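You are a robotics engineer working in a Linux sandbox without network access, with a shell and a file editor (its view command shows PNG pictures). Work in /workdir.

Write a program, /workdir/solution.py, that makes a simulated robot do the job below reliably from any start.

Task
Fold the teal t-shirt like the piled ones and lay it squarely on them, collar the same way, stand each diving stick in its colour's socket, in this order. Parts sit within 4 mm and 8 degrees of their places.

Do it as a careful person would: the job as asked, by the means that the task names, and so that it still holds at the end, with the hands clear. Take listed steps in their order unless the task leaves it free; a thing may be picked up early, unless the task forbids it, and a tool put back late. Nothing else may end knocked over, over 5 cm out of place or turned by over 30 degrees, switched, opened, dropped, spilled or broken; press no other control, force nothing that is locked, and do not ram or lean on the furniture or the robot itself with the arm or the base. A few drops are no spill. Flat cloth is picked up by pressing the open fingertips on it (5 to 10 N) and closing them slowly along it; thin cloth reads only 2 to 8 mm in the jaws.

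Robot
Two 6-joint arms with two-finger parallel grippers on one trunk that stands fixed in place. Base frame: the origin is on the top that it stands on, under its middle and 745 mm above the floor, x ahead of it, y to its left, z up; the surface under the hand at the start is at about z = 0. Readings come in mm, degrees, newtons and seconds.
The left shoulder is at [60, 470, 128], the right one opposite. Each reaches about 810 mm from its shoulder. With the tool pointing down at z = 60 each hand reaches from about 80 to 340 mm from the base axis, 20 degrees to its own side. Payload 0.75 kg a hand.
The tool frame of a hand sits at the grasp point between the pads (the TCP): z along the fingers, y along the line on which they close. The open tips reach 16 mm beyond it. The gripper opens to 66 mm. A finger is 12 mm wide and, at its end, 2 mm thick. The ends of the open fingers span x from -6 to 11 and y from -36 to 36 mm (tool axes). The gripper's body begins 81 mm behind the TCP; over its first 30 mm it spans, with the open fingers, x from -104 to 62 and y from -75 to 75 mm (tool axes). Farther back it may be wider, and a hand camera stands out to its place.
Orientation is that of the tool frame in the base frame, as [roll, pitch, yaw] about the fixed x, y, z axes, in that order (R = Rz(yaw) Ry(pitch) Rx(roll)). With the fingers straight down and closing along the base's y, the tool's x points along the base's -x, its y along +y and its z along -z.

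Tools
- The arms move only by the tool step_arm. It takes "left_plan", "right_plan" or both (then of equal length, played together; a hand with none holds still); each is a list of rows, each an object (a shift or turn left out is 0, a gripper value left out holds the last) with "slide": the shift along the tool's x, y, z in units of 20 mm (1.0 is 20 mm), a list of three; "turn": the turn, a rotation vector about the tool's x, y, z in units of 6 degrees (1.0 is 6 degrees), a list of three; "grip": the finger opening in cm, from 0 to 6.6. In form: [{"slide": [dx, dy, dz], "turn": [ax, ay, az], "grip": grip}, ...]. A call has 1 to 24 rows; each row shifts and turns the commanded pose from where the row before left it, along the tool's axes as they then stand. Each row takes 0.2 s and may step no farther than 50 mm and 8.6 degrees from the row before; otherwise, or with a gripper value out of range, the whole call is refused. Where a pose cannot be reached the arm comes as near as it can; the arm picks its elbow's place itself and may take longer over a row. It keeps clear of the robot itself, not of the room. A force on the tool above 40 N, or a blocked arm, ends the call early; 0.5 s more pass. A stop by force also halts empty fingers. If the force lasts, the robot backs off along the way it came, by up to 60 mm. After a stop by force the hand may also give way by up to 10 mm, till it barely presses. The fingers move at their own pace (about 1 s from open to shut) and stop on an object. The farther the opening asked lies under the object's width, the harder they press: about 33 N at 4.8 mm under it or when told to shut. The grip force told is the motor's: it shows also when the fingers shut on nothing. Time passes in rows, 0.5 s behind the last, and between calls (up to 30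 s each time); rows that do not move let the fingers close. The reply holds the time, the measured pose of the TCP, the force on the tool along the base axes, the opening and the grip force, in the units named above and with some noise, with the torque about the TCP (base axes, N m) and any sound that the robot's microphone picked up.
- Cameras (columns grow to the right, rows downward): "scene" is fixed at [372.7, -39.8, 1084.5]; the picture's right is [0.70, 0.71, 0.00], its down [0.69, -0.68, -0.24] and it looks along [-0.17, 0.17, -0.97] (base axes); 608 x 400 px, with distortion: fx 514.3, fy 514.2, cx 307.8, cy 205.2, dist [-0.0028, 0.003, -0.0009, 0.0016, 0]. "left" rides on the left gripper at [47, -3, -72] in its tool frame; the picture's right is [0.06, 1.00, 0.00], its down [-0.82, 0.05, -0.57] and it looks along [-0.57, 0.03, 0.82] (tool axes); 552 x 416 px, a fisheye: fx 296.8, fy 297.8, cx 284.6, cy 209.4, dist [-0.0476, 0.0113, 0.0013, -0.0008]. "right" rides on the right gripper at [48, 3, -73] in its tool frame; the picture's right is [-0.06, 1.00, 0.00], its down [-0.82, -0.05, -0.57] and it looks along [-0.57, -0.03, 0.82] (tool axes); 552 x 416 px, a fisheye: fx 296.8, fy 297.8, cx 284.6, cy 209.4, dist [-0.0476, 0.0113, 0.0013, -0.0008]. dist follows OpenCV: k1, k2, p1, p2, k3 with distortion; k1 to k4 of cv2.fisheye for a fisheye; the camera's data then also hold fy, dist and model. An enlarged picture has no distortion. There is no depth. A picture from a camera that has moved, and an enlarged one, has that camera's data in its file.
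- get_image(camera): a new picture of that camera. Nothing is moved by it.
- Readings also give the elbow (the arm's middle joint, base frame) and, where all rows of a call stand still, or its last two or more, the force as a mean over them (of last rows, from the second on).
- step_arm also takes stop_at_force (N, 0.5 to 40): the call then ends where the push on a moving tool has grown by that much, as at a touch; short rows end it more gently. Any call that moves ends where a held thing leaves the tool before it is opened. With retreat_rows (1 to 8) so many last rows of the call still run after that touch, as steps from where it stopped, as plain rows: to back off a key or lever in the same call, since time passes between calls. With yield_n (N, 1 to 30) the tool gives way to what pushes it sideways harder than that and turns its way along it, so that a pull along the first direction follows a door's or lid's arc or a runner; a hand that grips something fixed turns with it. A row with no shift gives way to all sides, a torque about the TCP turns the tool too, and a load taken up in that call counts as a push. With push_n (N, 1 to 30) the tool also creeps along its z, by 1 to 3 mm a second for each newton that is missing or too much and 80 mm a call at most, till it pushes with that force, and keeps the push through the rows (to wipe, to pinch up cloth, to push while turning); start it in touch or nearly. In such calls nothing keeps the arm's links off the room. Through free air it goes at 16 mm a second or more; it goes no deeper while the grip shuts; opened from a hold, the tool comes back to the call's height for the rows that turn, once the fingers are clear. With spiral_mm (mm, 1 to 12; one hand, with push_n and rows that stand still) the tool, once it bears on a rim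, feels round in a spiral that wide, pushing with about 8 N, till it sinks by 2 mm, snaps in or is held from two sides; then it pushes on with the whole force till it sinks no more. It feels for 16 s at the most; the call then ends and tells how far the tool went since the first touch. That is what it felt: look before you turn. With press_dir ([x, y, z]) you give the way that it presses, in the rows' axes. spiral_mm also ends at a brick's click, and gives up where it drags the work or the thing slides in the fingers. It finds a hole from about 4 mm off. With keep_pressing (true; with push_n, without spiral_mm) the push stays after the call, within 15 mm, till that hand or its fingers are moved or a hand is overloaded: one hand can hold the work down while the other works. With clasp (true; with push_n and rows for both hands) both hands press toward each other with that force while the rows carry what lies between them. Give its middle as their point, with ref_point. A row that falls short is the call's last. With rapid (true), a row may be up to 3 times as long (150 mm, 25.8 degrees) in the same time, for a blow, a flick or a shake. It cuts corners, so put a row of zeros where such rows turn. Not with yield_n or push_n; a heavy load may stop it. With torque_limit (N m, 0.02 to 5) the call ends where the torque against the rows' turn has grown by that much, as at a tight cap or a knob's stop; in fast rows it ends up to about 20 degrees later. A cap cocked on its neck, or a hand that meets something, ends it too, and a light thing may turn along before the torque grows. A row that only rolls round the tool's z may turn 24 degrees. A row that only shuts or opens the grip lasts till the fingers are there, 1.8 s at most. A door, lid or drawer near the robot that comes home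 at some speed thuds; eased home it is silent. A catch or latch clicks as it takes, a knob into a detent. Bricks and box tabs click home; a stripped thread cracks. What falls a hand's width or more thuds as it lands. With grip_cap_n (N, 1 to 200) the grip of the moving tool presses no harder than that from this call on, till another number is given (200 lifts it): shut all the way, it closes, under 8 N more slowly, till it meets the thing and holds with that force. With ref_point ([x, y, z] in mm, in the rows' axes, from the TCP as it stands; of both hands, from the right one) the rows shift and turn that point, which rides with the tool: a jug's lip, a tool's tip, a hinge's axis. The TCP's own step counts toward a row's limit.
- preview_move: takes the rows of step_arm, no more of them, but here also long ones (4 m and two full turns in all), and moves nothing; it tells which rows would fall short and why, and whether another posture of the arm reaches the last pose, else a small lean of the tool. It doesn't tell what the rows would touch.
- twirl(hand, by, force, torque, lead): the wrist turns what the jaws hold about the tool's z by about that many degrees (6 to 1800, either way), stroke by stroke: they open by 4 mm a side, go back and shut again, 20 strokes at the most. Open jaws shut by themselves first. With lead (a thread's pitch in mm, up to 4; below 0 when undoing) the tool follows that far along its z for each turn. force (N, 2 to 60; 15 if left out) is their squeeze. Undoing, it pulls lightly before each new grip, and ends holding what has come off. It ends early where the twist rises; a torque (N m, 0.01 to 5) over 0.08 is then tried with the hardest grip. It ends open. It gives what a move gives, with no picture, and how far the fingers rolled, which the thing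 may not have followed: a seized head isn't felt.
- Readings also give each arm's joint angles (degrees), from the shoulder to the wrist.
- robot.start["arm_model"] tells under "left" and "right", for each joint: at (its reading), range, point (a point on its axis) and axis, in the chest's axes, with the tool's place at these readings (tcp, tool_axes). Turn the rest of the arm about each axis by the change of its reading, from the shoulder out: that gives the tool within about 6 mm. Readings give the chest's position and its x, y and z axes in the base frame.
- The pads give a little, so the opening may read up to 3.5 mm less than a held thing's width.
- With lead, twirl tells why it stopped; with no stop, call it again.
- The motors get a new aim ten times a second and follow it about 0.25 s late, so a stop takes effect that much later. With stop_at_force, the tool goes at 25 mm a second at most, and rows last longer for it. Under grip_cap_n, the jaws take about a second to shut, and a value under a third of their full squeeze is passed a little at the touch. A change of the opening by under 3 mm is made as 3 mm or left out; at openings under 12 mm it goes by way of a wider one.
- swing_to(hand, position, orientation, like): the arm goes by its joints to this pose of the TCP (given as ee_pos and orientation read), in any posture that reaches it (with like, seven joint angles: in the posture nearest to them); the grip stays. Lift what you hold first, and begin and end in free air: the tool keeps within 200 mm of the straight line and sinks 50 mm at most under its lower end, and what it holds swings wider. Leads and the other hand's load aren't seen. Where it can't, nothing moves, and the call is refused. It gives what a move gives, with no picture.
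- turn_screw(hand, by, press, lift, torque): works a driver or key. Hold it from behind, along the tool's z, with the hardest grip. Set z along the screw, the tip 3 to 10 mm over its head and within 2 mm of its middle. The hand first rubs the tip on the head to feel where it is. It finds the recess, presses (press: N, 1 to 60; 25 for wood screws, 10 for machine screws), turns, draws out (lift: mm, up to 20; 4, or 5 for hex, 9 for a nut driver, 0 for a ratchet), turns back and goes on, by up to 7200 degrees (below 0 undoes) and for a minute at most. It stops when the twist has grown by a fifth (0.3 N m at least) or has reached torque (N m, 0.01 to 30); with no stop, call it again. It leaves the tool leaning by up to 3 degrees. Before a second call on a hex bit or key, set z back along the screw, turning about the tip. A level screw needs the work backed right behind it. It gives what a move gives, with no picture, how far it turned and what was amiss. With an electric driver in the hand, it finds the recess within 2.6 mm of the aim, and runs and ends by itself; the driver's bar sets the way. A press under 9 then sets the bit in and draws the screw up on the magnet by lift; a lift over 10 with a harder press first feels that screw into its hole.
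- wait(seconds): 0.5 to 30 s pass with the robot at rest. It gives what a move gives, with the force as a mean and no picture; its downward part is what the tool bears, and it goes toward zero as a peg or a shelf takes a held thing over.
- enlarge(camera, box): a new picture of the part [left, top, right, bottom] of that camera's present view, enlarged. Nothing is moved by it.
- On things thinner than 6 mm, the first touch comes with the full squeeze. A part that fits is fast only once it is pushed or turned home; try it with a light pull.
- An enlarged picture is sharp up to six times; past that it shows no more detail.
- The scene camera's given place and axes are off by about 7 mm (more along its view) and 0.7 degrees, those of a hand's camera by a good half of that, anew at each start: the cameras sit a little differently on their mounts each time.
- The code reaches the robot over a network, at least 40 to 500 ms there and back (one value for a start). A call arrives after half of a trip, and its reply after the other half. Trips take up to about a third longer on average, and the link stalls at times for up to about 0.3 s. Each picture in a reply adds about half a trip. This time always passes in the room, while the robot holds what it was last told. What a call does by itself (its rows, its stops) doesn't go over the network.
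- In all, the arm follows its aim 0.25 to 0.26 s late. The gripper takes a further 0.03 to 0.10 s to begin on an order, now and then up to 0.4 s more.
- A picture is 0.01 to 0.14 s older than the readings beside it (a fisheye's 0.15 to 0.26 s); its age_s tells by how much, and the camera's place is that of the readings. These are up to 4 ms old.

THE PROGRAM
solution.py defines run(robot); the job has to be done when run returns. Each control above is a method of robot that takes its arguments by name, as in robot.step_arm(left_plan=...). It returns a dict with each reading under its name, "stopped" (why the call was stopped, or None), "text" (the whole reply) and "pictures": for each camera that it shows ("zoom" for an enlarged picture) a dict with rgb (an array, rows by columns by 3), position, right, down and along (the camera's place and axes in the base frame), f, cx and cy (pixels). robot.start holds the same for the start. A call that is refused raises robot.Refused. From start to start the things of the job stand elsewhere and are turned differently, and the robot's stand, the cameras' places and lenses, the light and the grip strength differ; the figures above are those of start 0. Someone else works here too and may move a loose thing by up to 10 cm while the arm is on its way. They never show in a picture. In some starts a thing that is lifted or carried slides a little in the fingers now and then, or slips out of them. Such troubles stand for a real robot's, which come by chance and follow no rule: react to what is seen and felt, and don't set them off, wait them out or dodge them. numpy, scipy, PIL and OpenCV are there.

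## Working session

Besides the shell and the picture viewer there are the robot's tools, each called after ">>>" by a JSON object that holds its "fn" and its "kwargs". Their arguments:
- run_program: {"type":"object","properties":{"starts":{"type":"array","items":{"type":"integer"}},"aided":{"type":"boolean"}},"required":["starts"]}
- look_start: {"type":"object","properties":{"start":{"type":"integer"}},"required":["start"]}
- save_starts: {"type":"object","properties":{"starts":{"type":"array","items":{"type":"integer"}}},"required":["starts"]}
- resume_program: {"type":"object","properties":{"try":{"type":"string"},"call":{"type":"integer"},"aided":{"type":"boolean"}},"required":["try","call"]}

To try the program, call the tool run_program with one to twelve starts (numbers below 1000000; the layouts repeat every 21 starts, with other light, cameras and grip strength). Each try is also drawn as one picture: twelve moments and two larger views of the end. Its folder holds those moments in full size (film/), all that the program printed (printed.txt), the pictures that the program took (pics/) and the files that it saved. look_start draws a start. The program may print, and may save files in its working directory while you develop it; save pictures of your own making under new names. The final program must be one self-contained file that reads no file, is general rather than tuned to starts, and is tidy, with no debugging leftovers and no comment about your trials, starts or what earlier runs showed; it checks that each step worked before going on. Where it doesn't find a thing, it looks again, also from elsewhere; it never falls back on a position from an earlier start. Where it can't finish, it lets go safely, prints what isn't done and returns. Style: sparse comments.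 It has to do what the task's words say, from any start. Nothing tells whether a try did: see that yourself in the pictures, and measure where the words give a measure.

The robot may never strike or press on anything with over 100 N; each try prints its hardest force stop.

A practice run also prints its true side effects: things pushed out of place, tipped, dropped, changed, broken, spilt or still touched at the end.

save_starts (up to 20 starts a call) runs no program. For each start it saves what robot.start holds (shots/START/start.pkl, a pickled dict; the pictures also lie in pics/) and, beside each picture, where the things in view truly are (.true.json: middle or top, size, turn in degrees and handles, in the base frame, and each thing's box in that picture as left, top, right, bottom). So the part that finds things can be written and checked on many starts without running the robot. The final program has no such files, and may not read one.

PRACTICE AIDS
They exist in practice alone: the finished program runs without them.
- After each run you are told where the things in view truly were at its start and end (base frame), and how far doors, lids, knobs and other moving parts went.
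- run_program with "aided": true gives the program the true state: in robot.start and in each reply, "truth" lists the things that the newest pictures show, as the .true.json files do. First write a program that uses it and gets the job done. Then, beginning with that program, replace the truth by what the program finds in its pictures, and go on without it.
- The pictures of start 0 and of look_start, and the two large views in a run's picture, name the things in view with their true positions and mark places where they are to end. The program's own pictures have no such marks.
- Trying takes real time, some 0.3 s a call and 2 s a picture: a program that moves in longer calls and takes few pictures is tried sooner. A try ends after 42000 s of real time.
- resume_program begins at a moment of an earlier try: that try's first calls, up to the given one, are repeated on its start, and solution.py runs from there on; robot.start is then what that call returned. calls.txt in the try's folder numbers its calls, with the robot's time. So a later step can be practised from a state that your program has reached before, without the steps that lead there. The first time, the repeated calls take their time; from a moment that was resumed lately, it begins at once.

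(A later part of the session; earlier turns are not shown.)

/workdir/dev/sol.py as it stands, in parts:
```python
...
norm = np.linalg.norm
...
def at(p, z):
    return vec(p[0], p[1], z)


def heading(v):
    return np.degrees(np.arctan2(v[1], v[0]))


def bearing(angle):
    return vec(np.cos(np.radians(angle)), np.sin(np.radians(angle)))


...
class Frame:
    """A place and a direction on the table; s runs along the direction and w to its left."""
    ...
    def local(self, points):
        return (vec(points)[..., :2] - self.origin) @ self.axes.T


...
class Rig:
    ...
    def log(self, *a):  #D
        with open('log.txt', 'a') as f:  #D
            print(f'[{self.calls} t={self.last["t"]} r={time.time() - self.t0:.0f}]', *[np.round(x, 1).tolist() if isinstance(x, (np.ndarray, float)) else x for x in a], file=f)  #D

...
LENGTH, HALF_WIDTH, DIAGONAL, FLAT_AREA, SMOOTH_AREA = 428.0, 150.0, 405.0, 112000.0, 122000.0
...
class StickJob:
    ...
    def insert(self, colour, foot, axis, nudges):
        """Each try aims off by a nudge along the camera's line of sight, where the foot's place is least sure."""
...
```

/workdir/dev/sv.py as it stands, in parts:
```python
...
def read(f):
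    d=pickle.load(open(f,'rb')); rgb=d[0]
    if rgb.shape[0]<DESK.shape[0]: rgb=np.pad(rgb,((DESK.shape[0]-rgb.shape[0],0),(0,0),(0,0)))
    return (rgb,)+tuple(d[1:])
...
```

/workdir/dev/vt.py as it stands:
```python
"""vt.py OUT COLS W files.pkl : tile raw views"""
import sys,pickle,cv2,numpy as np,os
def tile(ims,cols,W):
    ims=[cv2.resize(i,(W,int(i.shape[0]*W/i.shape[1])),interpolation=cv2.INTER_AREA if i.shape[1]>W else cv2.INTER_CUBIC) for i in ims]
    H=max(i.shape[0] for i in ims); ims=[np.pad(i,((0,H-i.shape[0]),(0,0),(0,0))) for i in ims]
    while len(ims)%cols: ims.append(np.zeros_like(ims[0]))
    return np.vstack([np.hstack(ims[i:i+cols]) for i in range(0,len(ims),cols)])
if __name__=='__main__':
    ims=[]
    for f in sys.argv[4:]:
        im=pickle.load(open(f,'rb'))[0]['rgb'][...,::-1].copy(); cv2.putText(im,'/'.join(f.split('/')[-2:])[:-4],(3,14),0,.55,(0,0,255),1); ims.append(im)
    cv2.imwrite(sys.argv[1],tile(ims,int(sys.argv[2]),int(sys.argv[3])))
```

View /tmp/a.png

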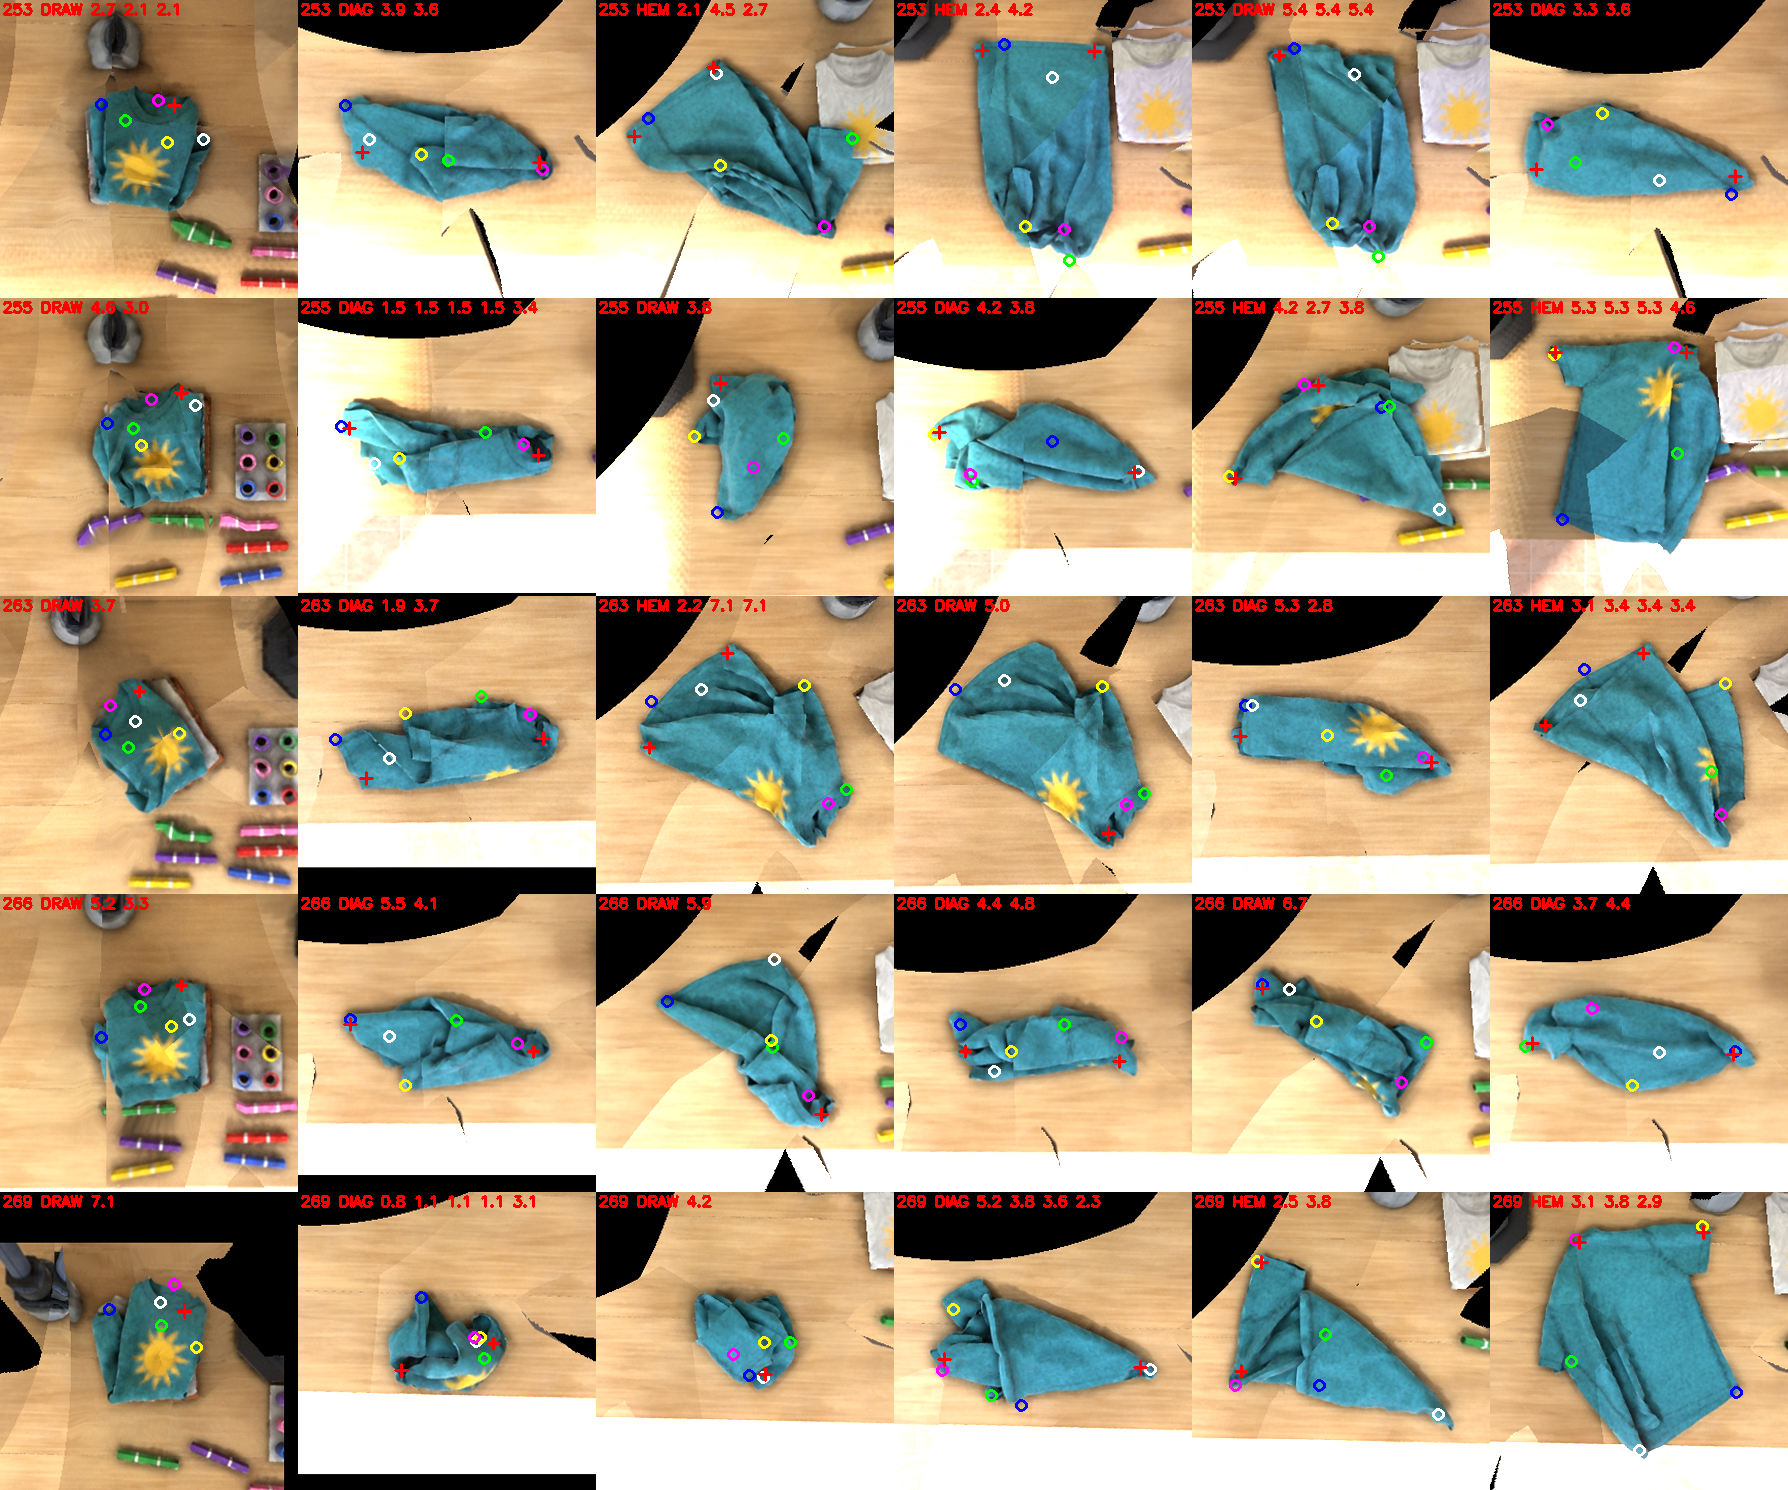

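```bash
cd /workdir/dev; cat t_tr.py; for r in 022 023 025 026; do python t_tr.py $r; done 2>&1 | cut -c1-220
```

```text
import sys,glob,re,ast; sys.path.insert(0,'/workdir/dev')
from sol import *
def L_(s): return [ast.literal_eval(x) for x in re.findall(r'\[-?[\d.]+(?:, -?[\d.]+)+\]',s)]
for run in sys.argv[1:]:
  for d in sorted(glob.glob(f'/workdir/runs/{run}_start*')):
    L=open(d+'/log.txt').read().splitlines(); cur=None; var=''
    for l in L:
        m=re.search(r'\] pile (\[.*?\]) (\S+) (\S+)',l)
        if m: pile=Frame(ast.literal_eval(m[1]),float(m[2]))
        if '] ATTEMPT' in l: var=' '.join(re.findall(r': (-?\d+)',l)); first=True
        if '] TRANSFER' in l and first: cur={'size':l.split('size')[1].split()[:2],'w':[]}; first=False
        if cur is None: continue
        if ']   grips' in l: cur['g']=L_(l); cur['c']=np.argmin(cur['g'][-1])
        if '] carried' in l: cur['w'].append(re.findall(r' w([\d.]+)',l))
        if '] UPSET' in l: cur=None
        if '] RESULT' in l: cur['res']=L_(l)[:2]
        if 'TRUE' in l and 'res' in cur:
            t=ast.literal_eval(l[l.index('{'):l.index('}')+1]); w=ast.literal_eval(l[l.index('}')+2:]); P=Frame(w['centre'],pile.angle)
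            c=P.local(vec(t['own_corners'])).round().astype(int)
            print(d[14:].replace('_start','/'),var,'| table',*cur['size'],'| w',np.round(cur['g'][1]).astype(int).tolist(),cur['c'],cur['w'][0],'| res',np.round(cur['res'][0]).astype(int).tolist(),np.round(cur['res'][1]).astype(int).tolist(),'hem',c[:2].tolist(),[int(q[2]) for q in t['own_corners'][:2]],'neck',P.local(t['neck']).round().astype(int).tolist()); cur=None
Traceback (most recent call last):
  File "/workdir/dev/t_tr.py", line 11, in <module>
    if '] TRANSFER' in l and first: cur={'size':l.split('size')[1].split()[:2],'w':[]}; first=False
                             ^^^^^
NameError: name 'first' is not defined. Did you mean: 'list'?
023/189 62 68 -35 50 35 0 66 | table 218.2 173.9 | w [60, -62] 0 ['7.6', '6.7'] | res [238, 205] [10, 12, -3, 13] hem [[-62, -75], [-31, 53]] [52, 45] neck [-94, -3]
023/189 68 68 -20 50 35 0 66 | table 213.5 160.8 | w [58, -56] 0 ['6.7', '7.1'] | res [234, 174] [10, -17, 4, 8] hem [[-60, -98], [-72, 21]] [51, 47] neck [-96, -17]
023/191 68 74 -20 50 35 0 66 | table 215.8 191.0 | w [62, -64] 0 ['3.0', '7.6'] | res [242, 251] [7, 45, 22, 11] hem [[-53, -87], [-80, 108]] [48, 12] neck [-101, -63]
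023/194 68 74 -35 50 35 0 66 | table 216.0 169.8 | w [61, -57] 0 ['6.5', '8.6'] | res [221, 169] [17, -6, -7, 11] hem [[-41, -69], [-77, -1]] [55, 50] neck [-87, -17]
023/198 62 80 0 50 35 0 66 | table 220.4 212.1 | w [59, -65] 0 ['5.2', '5.6'] | res [235, 244] [-4, 42, 16, 13] hem [[-85, -87], [-50, 125]] [43, 25] neck [-122, -7]
023/202 68 74 -35 50 35 0 66 | table 215.4 182.6 | w [61, -64] 0 ['7.2', '7.4'] | res [229, 212] [11, 12, -12, 14] hem [[-68, -79], [-65, 71]] [53, 46] neck [-84, 2]
023/202 62 74 -20 50 35 0 66 | table 218.5 172.4 | w [59, -60] 0 ['7.2', '7.7'] | res [236, 189] [4, -7, 4, 7] hem [[-52, -47], [-55, 49]] [50, 53] neck [-104, -6]
023/204 68 68 -20 50 35 0 66 | table 231.0 169.8 | w [56, -56] 0 ['8.4', '7.2'] | res [253, 194] [24, -9, 3, 19] hem [[140, 36], [-76, 53]] [2, 45] neck [-98, -22]
023/204 62 80 -35 50 35 0 66 | table 228.5 180.4 | w [60, -55] 0 ['8.4', '6.5'] | res [247, 211] [15, 4, 8, 12] hem [[-28, -76], [-41, 24]] [43, 43] neck [-111, 6]
023/205 62 68 -35 50 35 0 66 | table 209.6 163.3 | w [61, -56] 0 ['6.2', '9.0'] | res [232, 187] [8, -11, 0, 11] hem [[-32, -138], [-94, 39]] [2, 47] neck [-93, -34]
023/208 68 80 -20 50 35 0 66 | table 216.0 194.5 | w [63, -69] 0 ['7.2', '7.5'] | res [222, 196] [2, 0, -3, 10] hem [[-66, -89], [-75, 31]] [43, 52] neck [-95, -18]
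023/208 68 74 -20 50 35 0 66 | table 218.1 215.3 | w [63, -61] 0 ['7.0', '9.0'] | res [234, 262] [0, 60, 3, 12] hem [[-63, -48], [-19, 112]] [50, 24] neck [-106, -15]
025/231  | table 219.9 183.0 | w [64, -58] 0 ['6.6', '7.2'] | res [229, 204] [11, 13, -11, 4] hem [[-70, -60], [-54, 66]] [51, 53] neck [-90, 8]
025/236  | table 213.2 166.8 | w [55, -59] 0 ['6.8', '8.3'] | res [228, 177] [7, -7, -7, -7] hem [[-72, -26], [-70, 45]] [51, 47] neck [-92, 16]
025/237  | table 214.3 183.4 | w [63, -60] 0 ['8.8', '7.2'] | res [251, 198] [1, 16, 3, 10] hem [[-63, -81], [-56, 26]] [47, 53] neck [-96, -1]
025/237  | table 218.3 174.2 | w [63, -60] 0 ['6.4', '6.8'] | res [234, 240] [6, 25, 1, 29] hem [[-39, -91], [-47, 70]] [2, 47] neck [-95, -12]
025/239  | table 214.1 170.5 | w [61, -60] 0 ['6.7', '7.4'] | res [244, 229] [9, 17, -6, 23] hem [[-68, -105], [-51, 66]] [27, 45] neck [-95, 28]
025/239  | table 213.1 191.6 | w [63, -55] 0 ['6.7', '5.3'] | res [257, 208] [-6, 20, 31, 8] hem [[-37, -103], [-43, 48]] [32, 59] neck [-134, 34]
025/241  | table 226.5 156.0 | w [51, -49] 0 ['6.3', '7.3'] | res [240, 171] [0, -9, 15, -2] hem [[-67, -23], [-81, 52]] [46, 46] neck [-120, -4]
025/243  | table 198.4 193.4 | w [73, -52] 0 ['8.9', '8.2'] | res [250, 235] [0, 40, 10, 25] hem [[-98, -65], [-46, 111]] [45, 31] neck [-118, 3]
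025/244  | table 213.0 174.4 | w [62, -57] 0 ['6.8', '7.0'] | res [228, 206] [4, 14, -5, 5] hem [[-78, -81], [-71, 75]] [48, 47] neck [-98, 7]
025/246  | table 216.4 171.7 | w [62, -62] 0 ['7.0', '5.3'] | res [230, 187] [9, -6, -1, 17] hem [[-7, -115], [-27, 36]] [55, 45] neck [-90, -17]
025/250  | table 221.9 167.0 | w [60, -58] 0 ['6.5', '7.8'] | res [235, 200] [3, 16, 1, -4] hem [[-43, -51], [-39, 53]] [48, 49] neck [-102, -8]
025/250  | table 210.0 176.4 | w [47, -54] 0 ['8.1', '9.1'] | res [222, 224] [4, 32, -9, 12] hem [[-75, -69], [-55, -9]] [46, 55] neck [-89, -30]
025/251  | table 219.1 190.8 | w [64, -69] 0 ['6.6', '7.0'] | res [227, 224] [10, 24, -14, 14] hem [[-58, -98], [-63, 86]] [41, 47] neck [-92, 8]
026/252  | table 221.3 171.3 | w [58, -55] 0 ['7.0', '6.7'] | res [237, 206] [7, 2, -3, 18] hem [[-70, -106], [-57, 21]] [39, 45] neck [-101, 25]
026/252  | table 217.5 164.3 | w [54, -56] 0 ['6.4', '7.0'] | res [233, 193] [2, 0, -3, 8] hem [[-78, -65], [-57, 8]] [45, 54] neck [-98, 15]
026/253  | table 221.0 176.8 | w [60, -62] 0 ['6.0', '5.1'] | res [232, 238] [11, 49, 4, -10] hem [[-99, -60], [-18, 135]] [50, 2] neck [-99, 52]
026/254  | table 236.4 188.5 | w [55, -49] 0 ['6.5', '6.8'] | res [242, 264] [16, 53, 11, 4] hem [[-96, -31], [-3, 110]] [43, 38] neck [-101, -49]
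026/254  | table 223.0 161.1 | w [49, -42] 0 ['8.2', '8.8'] | res [242, 159] [11, -2, 3, -30] hem [[-59, -15], [-5, 61]] [44, 43] neck [-92, 11]
026/255  | table 211.1 172.2 | w [64, -46] 0 ['4.9', '8.7'] | res [230, 216] [5, 1, -5, 28] hem [[-53, -93], [-76, 82]] [46, 43] neck [-94, -4]
026/257  | table 203.9 179.8 | w [61, -65] 0 ['6.6', '7.2'] | res [227, 178] [8, -4, -3, -4] hem [[-67, -52], [-64, 5]] [48, 54] neck [-95, 2]
026/259  | table 223.1 148.2 | w [49, -42] 0 ['7.3', '5.2'] | res [243, 204] [12, 47, 17, -20] hem [[-75, -58], [-36, 59]] [52, 43] neck [-107, 75]
026/259  | table 229.6 196.7 | w [60, -55] 0 ['7.3', '9.4'] | res [248, 237] [19, 12, 13, 35] hem [[68, -67], [13, 85]] [60, 43] neck [-110, -38]
026/263  | table 215.6 160.4 | w [58, -53] 0 ['5.3', '7.4'] | res [239, 174] [2, -19, 11, 2] hem [[-54, -70], [-43, -7]] [44, 45] neck [-96, -30]
026/264  | table 206.9 195.8 | w [56, -57] 0 ['6.9', '6.9'] | res [229, 233] [-8, 40, 8, 8] hem [[-103, -51], [-53, 120]] [43, 33] neck [-109, -13]
026/264  | table 209.8 188.3 | w [47, -52] 0 ['6.9', '7.5'] | res [217, 200] [-4, 3, 0, 10] hem [[-80, -23], [-57, 81]] [45, 72] neck [-105, -21]
026/266  | table 220.9 162.0 | w [58, -55] 0 ['6.3', '7.8'] | res [225, 232] [19, 1, -8, 30] hem [[-5, -108], [-29, 65]] [5, 50] neck [-93, -19]
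026/269  | table 217.6 163.4 | w [55, -59] 0 ['8.0', '5.7'] | res [248, 219] [-3, 26, 9, 6] hem [[-70, -67], [-73, 33]] [52, 47] neck [-106, 64]
026/270  | table 214.9 152.8 | w [34, -46] 0 ['11.5', '9.5'] | res [241, 180] [11, -9, 5, 1] hem [[-58, -57], [-36, 33]] [46, 53] neck [-103, -19]
026/270  | table 213.3 158.4 | w [51, -44] 0 ['7.0', '6.0'] | res [247, 229] [4, 43, 15, -6] hem [[-95, -61], [-42, 103]] [51, 29] neck [-94, 89]
```

```bash
cd /workdir/dev; cat > t_p2.py <<'EOF'
import sys,glob,re,ast,numpy as np
A=lambda s:[np.array(ast.literal_eval(x)) for x in re.findall(r'\[-?[\d.]+(?:, -?[\d.]+)+\]',s)]
rows=[]
for run in sys.argv[1:]:
  for d in sorted(glob.glob(f'/workdir/runs/{run}_start*')):
    L=open(d+'/log.txt').read().splitlines(); cur=None
    for l in L:
        if '] TRANSFER' in l: cur={'want':{},'shut':{},'hov':{},'n':{'l':0,'r':0},'dip':{},'tw':float(l.split('size')[1].split()[1])}
        if cur is None: continue
        m=re.search(r'plan (\w)\w+ cost (\S+) far (\d+) dips \[(\d+)',l)
        if m: cur['dip'][m[1]]=int(m[4])
        m=re.search(r'hover (\w)\w+ (\[.*?\]) edge off (\S+) shift (\[.*\])',l)
        if m: cur['hov'][m[1]]=np.array(ast.literal_eval(m[4]))
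        m=re.search(r'want (\w)\w+ ',l)
        if m: cur['want'][m[1]]=A(l); cur['n'][m[1]]+=1
        m=re.search(r'\] (shut\s?\w*) ([lr]):(\[.*?\]) F(\[.*?\]) w(\S+) g(\S+)',l)
        if m: cur['shut'][m[2]]=(np.array(ast.literal_eval(m[3])),float(m[5]),float(m[6]),np.array(ast.literal_eval(m[4])))
        if '] carried' in l and len(cur['want'])==2:
            w=dict(zip('lr',map(float,re.findall(r' w([\d.]+) g',l))))
            v=cur['want']['l'][0]-cur['want']['r'][0]; v=v[:2]/np.linalg.norm(v[:2]); ax=np.array([v[1],-v[0]])
            if cur['want']['l'][0][2]<35 and len(w)==2:
              for h in 'lr':
                p,w0,g,F=cur['shut'][h]; want,at=cur['want'][h]
                rows.append((h,d[-3:],cur['dip'][h],cur['n'][h],round(cur['tw']),round(float((at-want)[:2]@ax)),round(float((p-want)[:2]@ax)),round(float(cur['hov'][h]@ax)),round(at[2]),p[2],w0,w[h],g))
            cur=None
        if cur and '] UPSET' in l: cur=None
print('h start dip n tableW at-want shut-want hovshift z_at z_shut w0 w1 g')
for h in 'r':
    for r in sorted([r for r in rows if r[0]==h],key=lambda r:r[11]): print(*r)
R=np.array([r[2:] for r in rows if r[0]=='r'],float); print(np.corrcoef(R.T)[9].round(2)); print(R.mean(0).round(1))
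R=np.array([r[2:] for r in rows if r[0]=='l'],float); print(np.corrcoef(R.T)[9].round(2)); print(R.mean(0).round(1))
EOF
python t_p2.py 022 023 025 026
```

```text
Traceback (most recent call last):
  File "/workdir/dev/t_p2.py", line 24, in <module>
    rows.append((h,d[-3:],cur['dip'][h],cur['n'][h],round(cur['tw']),round(float((at-want)[:2]@ax)),round(float((p-want)[:2]@ax)),round(float(cur['hov'][h]@ax)),round(at[2]),p[2],w0,w[h],g))
                                                                                                                                              ~~~~~~~~~~^^^
KeyError: 'l'
```

```bash
cd /workdir/dev; sed -i "s/cur\['hov'\]\[h\]@ax/cur['hov'].get(h,np.zeros(2))@ax/" t_p2.py; python t_p2.py 022 023 025 026
```

```text
h start dip n tableW at-want shut-want hovshift z_at z_shut w0 w1 g
r 253 55 1 177 -3 4 0 15 10 7.2 5.1 21.4
r 259 57 1 148 3 4 0 20 9 7.3 5.2 15.7
r 239 65 2 192 0 4 0 22 10 6.0 5.3 24.7
r 246 65 2 172 2 7 0 20 7 6.8 5.3 18.7
r 176 44 1 196 -2 3 0 18 4 6.2 5.5 15.9
r 198 55 1 212 -5 4 0 18 9 5.9 5.6 19.3
r 269 57 1 163 1 8 -2 17 7 6.7 5.7 18.3
r 270 57 1 158 1 6 2 20 13 7.5 6.0 18.1
r 168 57 1 184 -1 5 0 17 4 6.8 6.4 22.4
r 204 57 1 180 -2 5 0 16 8 6.8 6.5 23.8
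r 189 57 1 174 0 5 0 15 7 8.0 6.7 20.7
r 252 55 1 171 1 2 -6 17 10 7.5 6.7 29.0
r 171 57 1 163 -2 4 0 16 7 7.8 6.8 20.4
r 237 57 1 174 2 4 1 18 6 7.6 6.8 24.9
r 254 57 1 188 0 4 2 15 5 7.5 6.8 23.5
r 264 57 1 196 0 5 1 18 8 8.1 6.9 24.3
r 174 55 1 218 -1 5 0 14 7 7.9 7.0 19.3
r 186 55 1 204 -1 7 0 15 6 8.2 7.0 26.4
r 244 57 1 174 -4 5 0 16 6 8.2 7.0 24.2
r 251 60 1 191 -3 2 6 16 9 7.8 7.0 15.3
r 252 54 1 164 0 7 -1 18 9 8.0 7.0 22.0
r 189 57 1 161 -3 5 0 17 6 8.0 7.1 24.4
r 172 58 1 182 2 4 0 18 10 7.9 7.2 25.0
r 204 54 1 170 1 7 3 18 13 8.7 7.2 30.5
r 231 54 1 183 0 5 0 20 9 8.4 7.2 25.8
r 237 55 1 183 -4 6 2 15 5 8.0 7.2 21.8
r 257 55 1 180 1 6 1 19 5 8.4 7.2 28.2
r 173 51 1 206 2 8 0 20 5 7.7 7.3 25.4
r 241 57 1 156 -3 4 0 18 8 8.2 7.3 29.4
r 261 50 1 174 -1 3 0 17 9 7.6 7.3 20.7
r 188 54 1 190 -1 5 0 18 10 8.7 7.4 22.0
r 202 57 1 183 -3 4 0 14 5 8.1 7.4 15.1
r 239 55 1 170 -1 5 0 16 10 8.2 7.4 30.8
r 263 57 1 160 2 5 -3 18 8 8.1 7.4 29.6
r 179 57 1 175 3 4 0 20 10 8.3 7.5 18.0
r 208 55 1 194 -3 5 0 16 8 8.7 7.5 32.9
r 264 57 1 188 -2 5 1 14 8 9.0 7.5 33.2
r 175 80 1 189 6 4 0 9 5 7.9 7.6 24.1
r 191 55 1 191 -2 6 1 16 7 8.8 7.6 31.8
r 202 57 1 172 -1 6 0 18 7 8.6 7.7 21.3
r 250 55 1 167 3 7 6 18 8 9.6 7.8 20.6
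r 266 65 1 162 3 6 1 13 8 8.1 7.8 25.9
r 243 57 1 193 1 4 0 15 8 8.8 8.2 21.9
r 236 50 1 167 1 8 -3 20 8 9.4 8.3 32.3
r 194 55 1 170 1 7 2 19 8 10.1 8.6 31.2
r 255 65 1 172 3 7 1 16 8 10.3 8.7 32.1
r 254 57 1 161 -1 5 0 15 7 10.2 8.8 30.9
r 205 57 1 163 2 8 0 15 8 11.0 9.0 22.9
r 208 55 1 215 -2 6 1 15 9 10.1 9.0 31.4
r 250 55 1 176 -1 4 0 15 10 10.9 9.1 21.1
r 259 65 1 197 0 5 3 15 10 12.2 9.4 26.9
r 270 49 1 153 -1 4 1 20 10 11.0 9.5 33.6
[ 0.01 -0.37 -0.04  0.12  0.21  0.17 -0.27  0.09  0.92  1.    0.54]
[ 56.7   1.  178.9  -0.2   5.2   0.4  16.9   7.9   8.3   7.2  24.4]
[-0.08 -0.4  -0.13  0.1   0.27  0.27 -0.14  0.19  0.97  1.    0.33]
[ 54.5   1.1 178.9  -1.2   2.6   0.2  19.8   8.    7.8   7.   23.7]
```

```bash
cd /workdir/dev; cat sv.py | head -30; cat > t_tail3.py <<'EOF'
import sys,glob,re,ast,os; sys.path.insert(0,'/workdir/dev')
from sv import *
B=(-20,0,10,20,36,50)
res={}
for run in sys.argv[1:]:
  for d in sorted(glob.glob(f'/workdir/runs/{run}_start*')):
    L=open(d+'/log.txt').read().split('\n'); att=0; n=0
    for i,l in enumerate(L):
        if '] ATTEMPT' in l: att=int(l.split('ATTEMPT')[1].split()[0]); n=0
        if '] survey' in l and '] pile' not in L[i+1]: f=f'{d}/s{int(l[1:].split()[0]):03d}.pkl'
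        if '] DIAGONAL' in l:
            n+=1
            rgb,o,t,z=read(f)[:4]
            if not t or n>1: continue
            head=np.array(ast.literal_eval(re.findall(r'\[-?[\d.]+, -?[\d.]+\]',l)[0])); mid=o.mean(0); c=np.array(t['own_corners'])[:,:2]
            ds=[]
            for b in B:
                p=o[(o@bearing(heading(mid-head)+b)).argmax()]; ds.append(round(norm(p-c[0])))
            nxt=[re.search(r'\] (DRAW|FETCH|HEM|FOLD 1|TROUBLE|UPSET) ',x) for x in L[i+1:]]; nxt=[m[1] for m in nxt if m][:4]
            fr=Frame(head,heading(mid-head))
            if att: print(run,d[-3:],att,ds,'b',fr.local(c[0]).round(),'a',fr.local(c[1]).round(),'neck',round(norm(head-t['neck'][:2])),nxt)
            res.setdefault(att>0,[]).append(ds)
for k,v in res.items(): print(k,len(v),(np.array(v)<25).mean(0).round(2))
EOF
python t_tail3.py 023 024 025 026
```

```text
"""sv.py OUT COLS W files(sNNN.pkl) : tile surveys with truth"""
import sys,pickle; sys.path.insert(0,'/workdir/dev')
from sol import *
from vt import tile
def read(f):
    d=pickle.load(open(f,'rb')); rgb=d[0]
    if rgb.shape[0]<DESK.shape[0]: rgb=np.pad(rgb,((DESK.shape[0]-rgb.shape[0],0),(0,0),(0,0)))
    return (rgb,)+tuple(d[1:])
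def blob(f):
    rgb,o,t,z=read(f)[:4]; b=Blob(o,rgb.astype(np.float32),np.ones(DESK.shape,bool)); b.truth=t; return b
def draw(f,marks=(),R=290,lines=()):
    rgb,o,t,z=read(f)[:4]; S=2
    im=cv2.resize(np.clip(rgb[...,::-1]*1.35,0,255).astype(np.uint8),None,fx=S,fy=S,interpolation=cv2.INTER_CUBIC)
    if t:
        for q,col in zip(t['own_corners']+[t['neck']],[(255,0,0),(255,255,255),(0,255,0),(0,255,255),(0,0,255)]): cv2.circle(im,tuple(map(int,DESK.pixels(q)*S)),6,col,2)
    px=lambda q:(((vec(q)[...,:2]-DESK.low)/DESK.step)[...,::-1]*S).round().astype(np.int32)
    for q in marks: cv2.drawMarker(im,tuple(map(int,px(q))),(255,0,255),0,14,2)
    for l in lines: cv2.polylines(im,[px(l)],False,(0,255,255),1)
    c=DESK.pixels((o.max(0)+o.min(0))/2)*S; im=np.pad(im,((R,R),(R,R),(0,0)))[c[1]:c[1]+2*R,c[0]:c[0]+2*R].copy()
    cv2.putText(im,f.split('start')[-1][:-4]+' '+str(o.mean(0).round().astype(int)),(5,25),0,.9,(0,0,255),2); return im
if __name__=='__main__':
    cv2.imwrite(sys.argv[1],tile([draw(f) for f in sys.argv[4:]],int(sys.argv[2]),int(sys.argv[3])))
023 189 1 [39, 7, 3, 3, 4, 4] b [443.  63.] a [382.  -3.] neck 52 ['HEM', 'FOLD 1', 'FOLD 1']
023 191 1 [220, 210, 203, 203, 126, 125] b [134.  43.] a [259.  60.] neck 212 ['DRAW', 'FETCH', 'DRAW', 'FETCH']
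023 194 1 [30, 31, 31, 31, 112, 116] b [424. -37.] a [408.  60.] neck 43 ['HEM', 'DRAW', 'HEM', 'DRAW']
023 198 1 [206, 206, 205, 205, 204, 204] b [147.  61.] a [266.  63.] neck 240 ['FETCH', 'DRAW', 'HEM', 'DRAW']
023 202 1 [92, 106, 108, 108, 109, 109] b [306. -18.] a [343. -31.] neck 66 ['DRAW', 'DRAW', 'DRAW', 'HEM']
023 204 1 [9, 6, 19, 42, 102, 104] b [428. -10.] a [389.  91.] neck 30 ['HEM', 'DRAW', 'HEM', 'HEM']
023 205 1 [59, 58, 53, 53, 77, 93] b [383. -31.] a [414. -85.] neck 75 ['HEM', 'DRAW', 'DRAW', 'HEM']
023 208 1 [29, 28, 31, 31, 37, 38] b [396.  16.] a [407.  46.] neck 29 ['HEM', 'DRAW', 'DRAW', 'DRAW']
024 211 1 [40, 34, 33, 33, 34, 34] b [397.  46.] a [407.  75.] neck 52 ['HEM', 'FOLD 1', 'FOLD 1', 'TROUBLE']
024 213 1 [7, 5, 5, 3, 3, 154] b [461.  -8.] a [355.   7.] neck 62 ['DRAW', 'HEM', 'UPSET', 'HEM']
024 214 1 [54, 54, 53, 47, 104, 105] b [383. -11.] a [386.  90.] neck 31 ['HEM', 'FOLD 1', 'FOLD 1', 'TROUBLE']
024 217 1 [129, 26, 18, 18, 17, 16] b [399.  51.] a [417.  21.] neck 51 ['DRAW', 'DRAW', 'TROUBLE']
024 221 1 [30, 31, 31, 31, 101, 101] b [402. -17.] a [400.  67.] neck 40 ['HEM', 'HEM', 'HEM', 'FOLD 1']
024 224 1 [51, 60, 60, 62, 105, 107] b [389. -34.] a [361.  21.] neck 99 ['DRAW', 'DRAW', 'TROUBLE']
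024 227 1 [38, 27, 25, 24, 33, 35] b [403.  40.] a [388.  76.] neck 37 ['HEM', 'FOLD 1', 'FOLD 1', 'TROUBLE']
024 230 1 [296, 278, 273, 260, 248, 246] b [202. 142.] a [24.  8.] neck 372 ['DRAW', 'HEM', 'TROUBLE']
025 231 1 [42, 39, 39, 37, 7, 7] b [418.  44.] a [374.  72.] neck 95 ['DRAW', 'DRAW', 'DRAW', 'TROUBLE']
025 236 1 [6, 8, 8, 12, 54, 56] b [433.   7.] a [350. -87.] neck 54 ['DRAW', 'DRAW', 'DRAW', 'TROUBLE']
025 237 1 [18, 22, 28, 28, 35, 35] b [393.  -6.] a [330.  13.] neck 57 ['HEM', 'FOLD 1', 'FOLD 1', 'TROUBLE']
025 239 1 [46, 36, 41, 45, 46, 46] b [393.  28.] a [329.  20.] neck 92 ['HEM', 'FOLD 1', 'FOLD 1', 'TROUBLE']
025 250 1 [15, 9, 8, 8, 7, 5] b [420.  45.] a [331. -13.] neck 62 ['FETCH', 'HEM', 'FOLD 1', 'FOLD 1']
025 251 1 [2, 2, 2, 3, 3, 5] b [402.  23.] a [261.  40.] neck 66 ['DRAW', 'DRAW', 'TROUBLE']
026 252 1 [12, 11, 82, 107, 109, 116] b [414. -37.] a [409.  74.] neck 49 ['HEM', 'DRAW', 'HEM', 'FOLD 1']
026 253 1 [6, 6, 6, 23, 102, 112] b [416. -43.] a [356.  13.] neck 15 ['HEM', 'HEM', 'DRAW', 'DRAW']
026 254 1 [4, 2, 2, 2, 6, 53] b [411.   6.] a [318.  19.] neck 45 ['FETCH', 'HEM', 'FOLD 1', 'FOLD 1']
026 255 1 [29, 25, 9, 11, 11, 135] b [412. -17.] a [339.  47.] neck 61 ['DRAW', 'HEM', 'HEM', 'DRAW']
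026 259 1 [59, 52, 52, 27, 13, 19] b [323.  39.] a [263. -82.] neck 60 ['HEM', 'HEM', 'FOLD 1', 'FOLD 1']
026 261 1 [11, 20, 28, 78, 80, 82] b [400. -29.] a [327.  29.] neck 59 ['TROUBLE']
026 263 1 [7, 8, 8, 60, 106, 106] b [430. -31.] a [327.  15.] neck 66 ['HEM', 'UPSET', 'DRAW', 'HEM']
026 264 1 [48, 34, 26, 26, 24, 23] b [397.  26.] a [344. -27.] neck 72 ['FETCH', 'HEM', 'FOLD 1', 'FOLD 1']
026 266 1 [10, 13, 19, 21, 22, 22] b [390. -29.] a [311.  -2.] neck 63 ['DRAW', 'DRAW', 'HEM', 'HEM']
026 269 1 [100, 106, 141, 143, 165, 168] b [164. -91.] a [54. -8.] neck 60 ['UPSET', 'DRAW', 'HEM', 'HEM']
026 270 1 [4, 5, 5, 7, 30, 30] b [425.  16.] a [296. -16.] neck 67 ['HEM', 'FOLD 1', 'FOLD 1', 'TROUBLE']
False 48 [0.12 0.92 0.96 0.96 0.96 0.94]
True 33 [0.39 0.42 0.39 0.36 0.33 0.24]
```

```bash
cd /workdir/dev; cat > t_dr2.py <<'EOF'
import sys,glob,re
for run in sys.argv[1:]:
  for d in sorted(glob.glob(f'/workdir/runs/{run}_start*')):
    seq=[];area=None;col=None;anyc=''
    for l in open(d+'/log.txt'):
        m=re.search(r'\] survey \w+ \d+ area (\d+)',l)
        if m: area=int(m[1])//1000
        m=re.search(r'\] collar (None|\(.*\)) (\S+) square',l)
        if m: col=m[2][:3]
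        m=re.search(r'any collar (None|\(.*\)) (\S+)',l)
        if m: anyc='/'+m[2][:3]
        m=re.search(r'\] (ATTEMPT|DRAW|HEM|FOLD 1|UPSET|TROUBLE|RESULT) ',l)
        if m:
            k=m[1]
            if k=='HEM': seq.append(f'H({area},{col}{anyc})' if seq[-1][0]=='H' else f'H{area}')
            elif k=='FOLD 1':
                if seq[-1][0]!='F': seq.append(f'F{area}')
            elif k=='DRAW': seq.append(f'd({area},{col}{anyc})' if seq[-1][0]=='H' else 'd')
            elif k=='ATTEMPT': seq.append('|')
            elif k=='UPSET': seq.append('U')
            anyc=''
    s=' '.join(seq)
    if 'H(' in s or 'd(' in s: print(run,d[-3:],s)
EOF
python t_dr2.py 022 023 024 025 026; cat src/c_sight.py | sed -n '95,238p'
```

```text
    dark = [b for b in blobs if np.median(rgb[b.mask].max(1)) < 190 and b.middle[0] < 580 and b.area > 2500]
    return dark[0] if dark else None


def revised(shirt, view, z):
    """The shirt's outline brought up to date with a close view of a part of it."""
    rgb, seen = view.top(DESK, z)
    eye, teal = view.pose()[0], coloured(rgb, "teal")
    seen &= (norm(DESK.xy - eye[:2], axis=2) < 2.2 * (eye[2] - z)) & (teal | (rgb.max(2) > 70))
    outlines = DESK.outlines(tidy(np.where(seen, teal, shirt.mask), DESK, 6, 10))
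    return Blob(outlines[0], rgb, seen) if outlines else shirt


def find_peak(shirt):
    """The corner to lift a heap by: a sharp one that stands apart from the others, as the neck's points do."""
    corners = [(shirt.outline[i], share) for i, share in shirt.corners()]

    def merit(corner):
        apart = min([norm(p - corner[0]) for p, _ in corners if p is not corner[0]] + [130])
        return apart / 1200 + norm(corner[0] - shirt.middle) / 1500 - corner[1]

    find_peak.merits = sorted(round(merit(c), 3) for c in corners)[::-1]  #D
    return max(corners, key=merit)[0] if corners else shirt.farthest(vec(1, -1))


def find_hem(shirt, near, slack):
    """The hem's left and right corner: the ends of a long straight edge.

    The frame near tells, within slack, where the right corner is and which way the shirt runs from there.
    """
    best, hem = np.inf, None
    for (i, first), (j, second) in itertools.permutations(shirt.corners(), 2):
        edge = shirt.stretch(i, j)
        chord = edge[-1] - edge[0]
        bend = np.abs((edge - edge[0]) @ left_of(unit(chord))).max()
        skew, off = abs(wrap(heading(chord) + 90 - near.angle)), norm(edge[-1] - near.origin)
        if 205 < norm(chord) < 328 and bend < 45 and skew < 14 + slack / 4 and off < slack and shirt.area > 55000:
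            cost = off / 60 + (first + second) * 6 + bend / 30 + skew / 40 + abs(norm(chord) - 295) / 40
            if cost < best:
                best, hem = cost, (edge[0], edge[-1])
    return hem


def find_collar(shirt, span, limit, near=None, radius=0.0, turn=0.0):
    """Frame between the neck's two points, facing out of the shirt; None if the outline has no such shape.

    The neckline and the shoulders are matched as far as span to either side, anywhere or close to the frame near.
    """
    w = np.r_[2:62:4, 66:span:8]
    shape = np.tile(np.interp(w, *NECKLINE), 2) + 1j * np.r_[w, -w]
    ring = shirt.outline @ (1, 1j)
    outward = np.angle((np.roll(ring, -25) - np.roll(ring, 25)) / 1j, deg=True)
    i, twist, out = np.mgrid[:len(ring), -12:13:2, -3:4:3].reshape(3, -1)
    angles = outward[i] + twist
    ways = np.exp(1j * np.radians(angles))
    middles = ring[i] + ways * out
    allowed = np.ones(len(i), bool) if near is None else (
        (abs(middles + ways * NECK_DEPTH - complex(*near.origin)) < radius) & (abs(wrap(angles - near.angle)) < turn))
    points = (middles[allowed, None] + ways[allowed, None] * shape - complex(*DESK.low)) / DESK.step
    costs = np.minimum(np.abs(map_coordinates(shirt.depths, [points.real, points.imag], order=1, cval=8)), 8).mean(1)
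    find_collar.best = costs.min(initial=np.inf)  #D
    if costs.min(initial=np.inf) > limit:
        return None
    best = np.flatnonzero(allowed)[costs.argmin()]
    origin = middles[best] + ways[best] * NECK_DEPTH
    return Frame((origin.real, origin.imag), angles[best])


def sun_print(rgb, seen):
    return tidy(coloured(rgb, "yellow") & seen, DESK, 30, 1)


def face_up(shirt):
    return (coloured(shirt.rgb, "yellow") & (shirt.depths > 12)).sum() * DESK.step ** 2 > 1500


def creases(shirt, sun, frame):
    """Area of the narrow shadows on a folded shirt's top, apart from its collar and its print."""
    plain = (shirt.depths > 8) & (frame.local(DESK.xy)[..., 0] > 65) & (cv2.dilate(sun.astype(np.uint8), DESK.disc(14)) == 0)
    green = cv2.GaussianBlur(shirt.rgb[..., 1], (0, 0), 1.0)
    shade = (cv2.morphologyEx(green, cv2.MORPH_CLOSE, DESK.disc(22)) - green)[plain]
    return (shade > 0.2 * np.median(green[plain])).sum() * DESK.step ** 2


def pick_pile(views, rgb, seen):
    """The pale blob round a yellow print."""
    _, saturation, value = cv2.cvtColor(rgb, cv2.COLOR_RGB2HSV).transpose(2, 0, 1)
    for sun in DESK.outlines(sun_print(rgb, seen))[:3]:
        middle, _, length, width, _ = measure(sun)
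        radius = norm(DESK.xy - middle, axis=2)
        about = seen & (radius > 55) & (radius < 110) & ~coloured(rgb, "teal")
        if not 45 < width < length + 1 < 100 or about.sum() < 3000:
            continue
        white, wood = np.percentile(saturation[about], 25), np.median(saturation[seen & (radius > 150)])
        pale = seen & (saturation < (white + wood) / 2) & (value > 0.55 * np.median(value[about]))
        mask = tidy(tidy((pale & (radius < 215)) | (radius < 46), DESK, 4, 16), DESK, 30, 1)
        for outline in DESK.outlines(mask):
            if white < wood - 0.1 and DESK.fill(outline)[radius < 3].all():
                blob = Blob(outline, rgb, seen)
                blob.print = middle
                return blob
    return None


def squared(outline, angle):
    """Frame at the middle of the near edge of the rectangle that fits an outline, and its length and width."""
    def sides(a):
        s, w = Frame((0, 0), a).local(outline).T
        return np.percentile(s, [6, 90]), np.percentile(w, [10, 90]), s, w

    def misfit(a):
        (near, far), (right, left), s, w = sides(a)
        return np.minimum(np.abs([s - near, s - far, w - right, w - left]).min(0), 8).mean()

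    angle = min(angle + np.arange(-30, 30, 0.5), key=misfit)
    (near, far), (right, left), _, _ = sides(angle)
    return Frame(Frame((0, 0), angle).place(near, (right + left) / 2), angle), far - near, left - right


def find_pile(rig, spot=vec(220, 80)):
    """The pile's frame: it starts in the middle of the collar edge and runs toward the fold."""
    for _ in range(4):
        blob = survey(rig, "left", [spot], pick_pile, PILE_TOP - 10, [(220, -60), (200, 220), (350, 80), (250, -220)])
        if blob is None:
            break
        frame, length, width = squared(blob.outline, heading(blob.print - blob.middle))
        rig.log('pile', frame.place(length / 2, 0), frame.angle, length, width, rig.truth.get('folded white t-shirt'))  #D
        if norm(blob.middle - spot) < 70 and abs(length - PILE_LENGTH) < 40 and abs(width - PILE_WIDTH) < 30:
            return Frame(frame.place(length + 5 - PILE_LENGTH, 0), frame.angle)
        spot = blob.middle + (0, 0 if norm(blob.middle - spot) > 30 else 45)
    raise Trouble("the pile was not found")


def table_edge(views):
    """How far ahead the table ends; a guess on the safe side if that does not show."""
    strip, total, count = Grid((420, -620), (660, 460), 2.0), 0, 0
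    for view in views:
        (rgb, seen), eye = view.top(strip, 0), view.pose()[0]
        seen &= norm(strip.xy - eye[:2], axis=2) < 1.5 * eye[2]
        shade, pairs = np.log(rgb + 10), seen[4:] & seen[:-4]
        total += norm((np.clip(shade[4:] - shade[:-4], -0.25, 0.25) * pairs[..., None]).sum(1), axis=1)
        count += pairs.sum(1)
    steps = total / np.maximum(count, 150)
    return strip.xy[steps.argmax() + 2, 0, 0] if steps.max() > 0.15 else 520.0Traceback (most recent call last):
  File "/workdir/dev/t_dr2.py", line 18, in <module>
    elif k=='DRAW': seq.append(f'd({area},{col}{anyc})' if seq[-1][0]=='H' else 'd')
                                                           ~~~^^^^
IndexError: list index out of range
```

```bash
cd /workdir/dev; sed -i "s/seq=\[\];/seq=['.'];/" t_dr2.py; python t_dr2.py 022 023 024 025 026
```

```text
023 192 . | d d H85 U d H63 d(114,4.3) d d d H79 U d d d d d
023 194 . | d H91 F138 U F97 | d H102 d(133,4.2) H100 d(140,4.4) H112 H(137,4.6/3.1) H(132,4.6/3.9) d(133,4.7/3.9)
023 198 . | d H84 F133 U | d d H100 d(116,4.2/1.9) H65 U d d d
023 199 . | d d U d d d H109 d(133,3.1) d
023 201 . | d H67 U H67 U H67 U d U d U d U d H104 d(128,3.1) H102
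023 204 . | d H84 F139 | d H90 d(128,4.4) H89 H(132,4.9/3.6) H(127,4.6/3.4) d(129,4.7/3.8) H83 d(128,5.1/3.3) H80 F128
023 205 . | d H82 F134 | d H60 d(80,5.9/3.4) d H73 H(107,3.7/2.7) H(107,3.7/2.7) d(107,4.0/3.1) U d U
023 206 . | d d U d U d H74 d(108,4.8/3.9) d d d d d d d H102
023 208 . | d H82 F136 | d H93 d(123,3.2) d d d H81 F114
024 221 . | d H88 F137 | d H80 H(118,4.6/3.3) H(119,4.7/3.0) F125
025 246 . | d H82 H(118,3.5/3.1) F134
025 248 . | d H80 H(117,5.5/4.1) d(118,5.6/4.1) d d d d H92
026 252 . | d H84 F141 | d d H105 d(131,4.3) H82 F137
026 253 . | d H88 F137 | d H84 H(95,5.0/4.2) d(87,5.0/3.9) d
026 255 . | d H89 F128 | d d H74 H(103,4.1/3.5) d(105,5.1/3.7)
026 259 . | d H85 F139 | d d H75 H(111,2.9/2.6) F112
026 266 . | d H84 F134 | d d d H89 H(128,5.1/3.8)
026 269 . | d H89 F142 | d U d H65 H(117,5.3/3.6) d(118,5.2/4.0)
```

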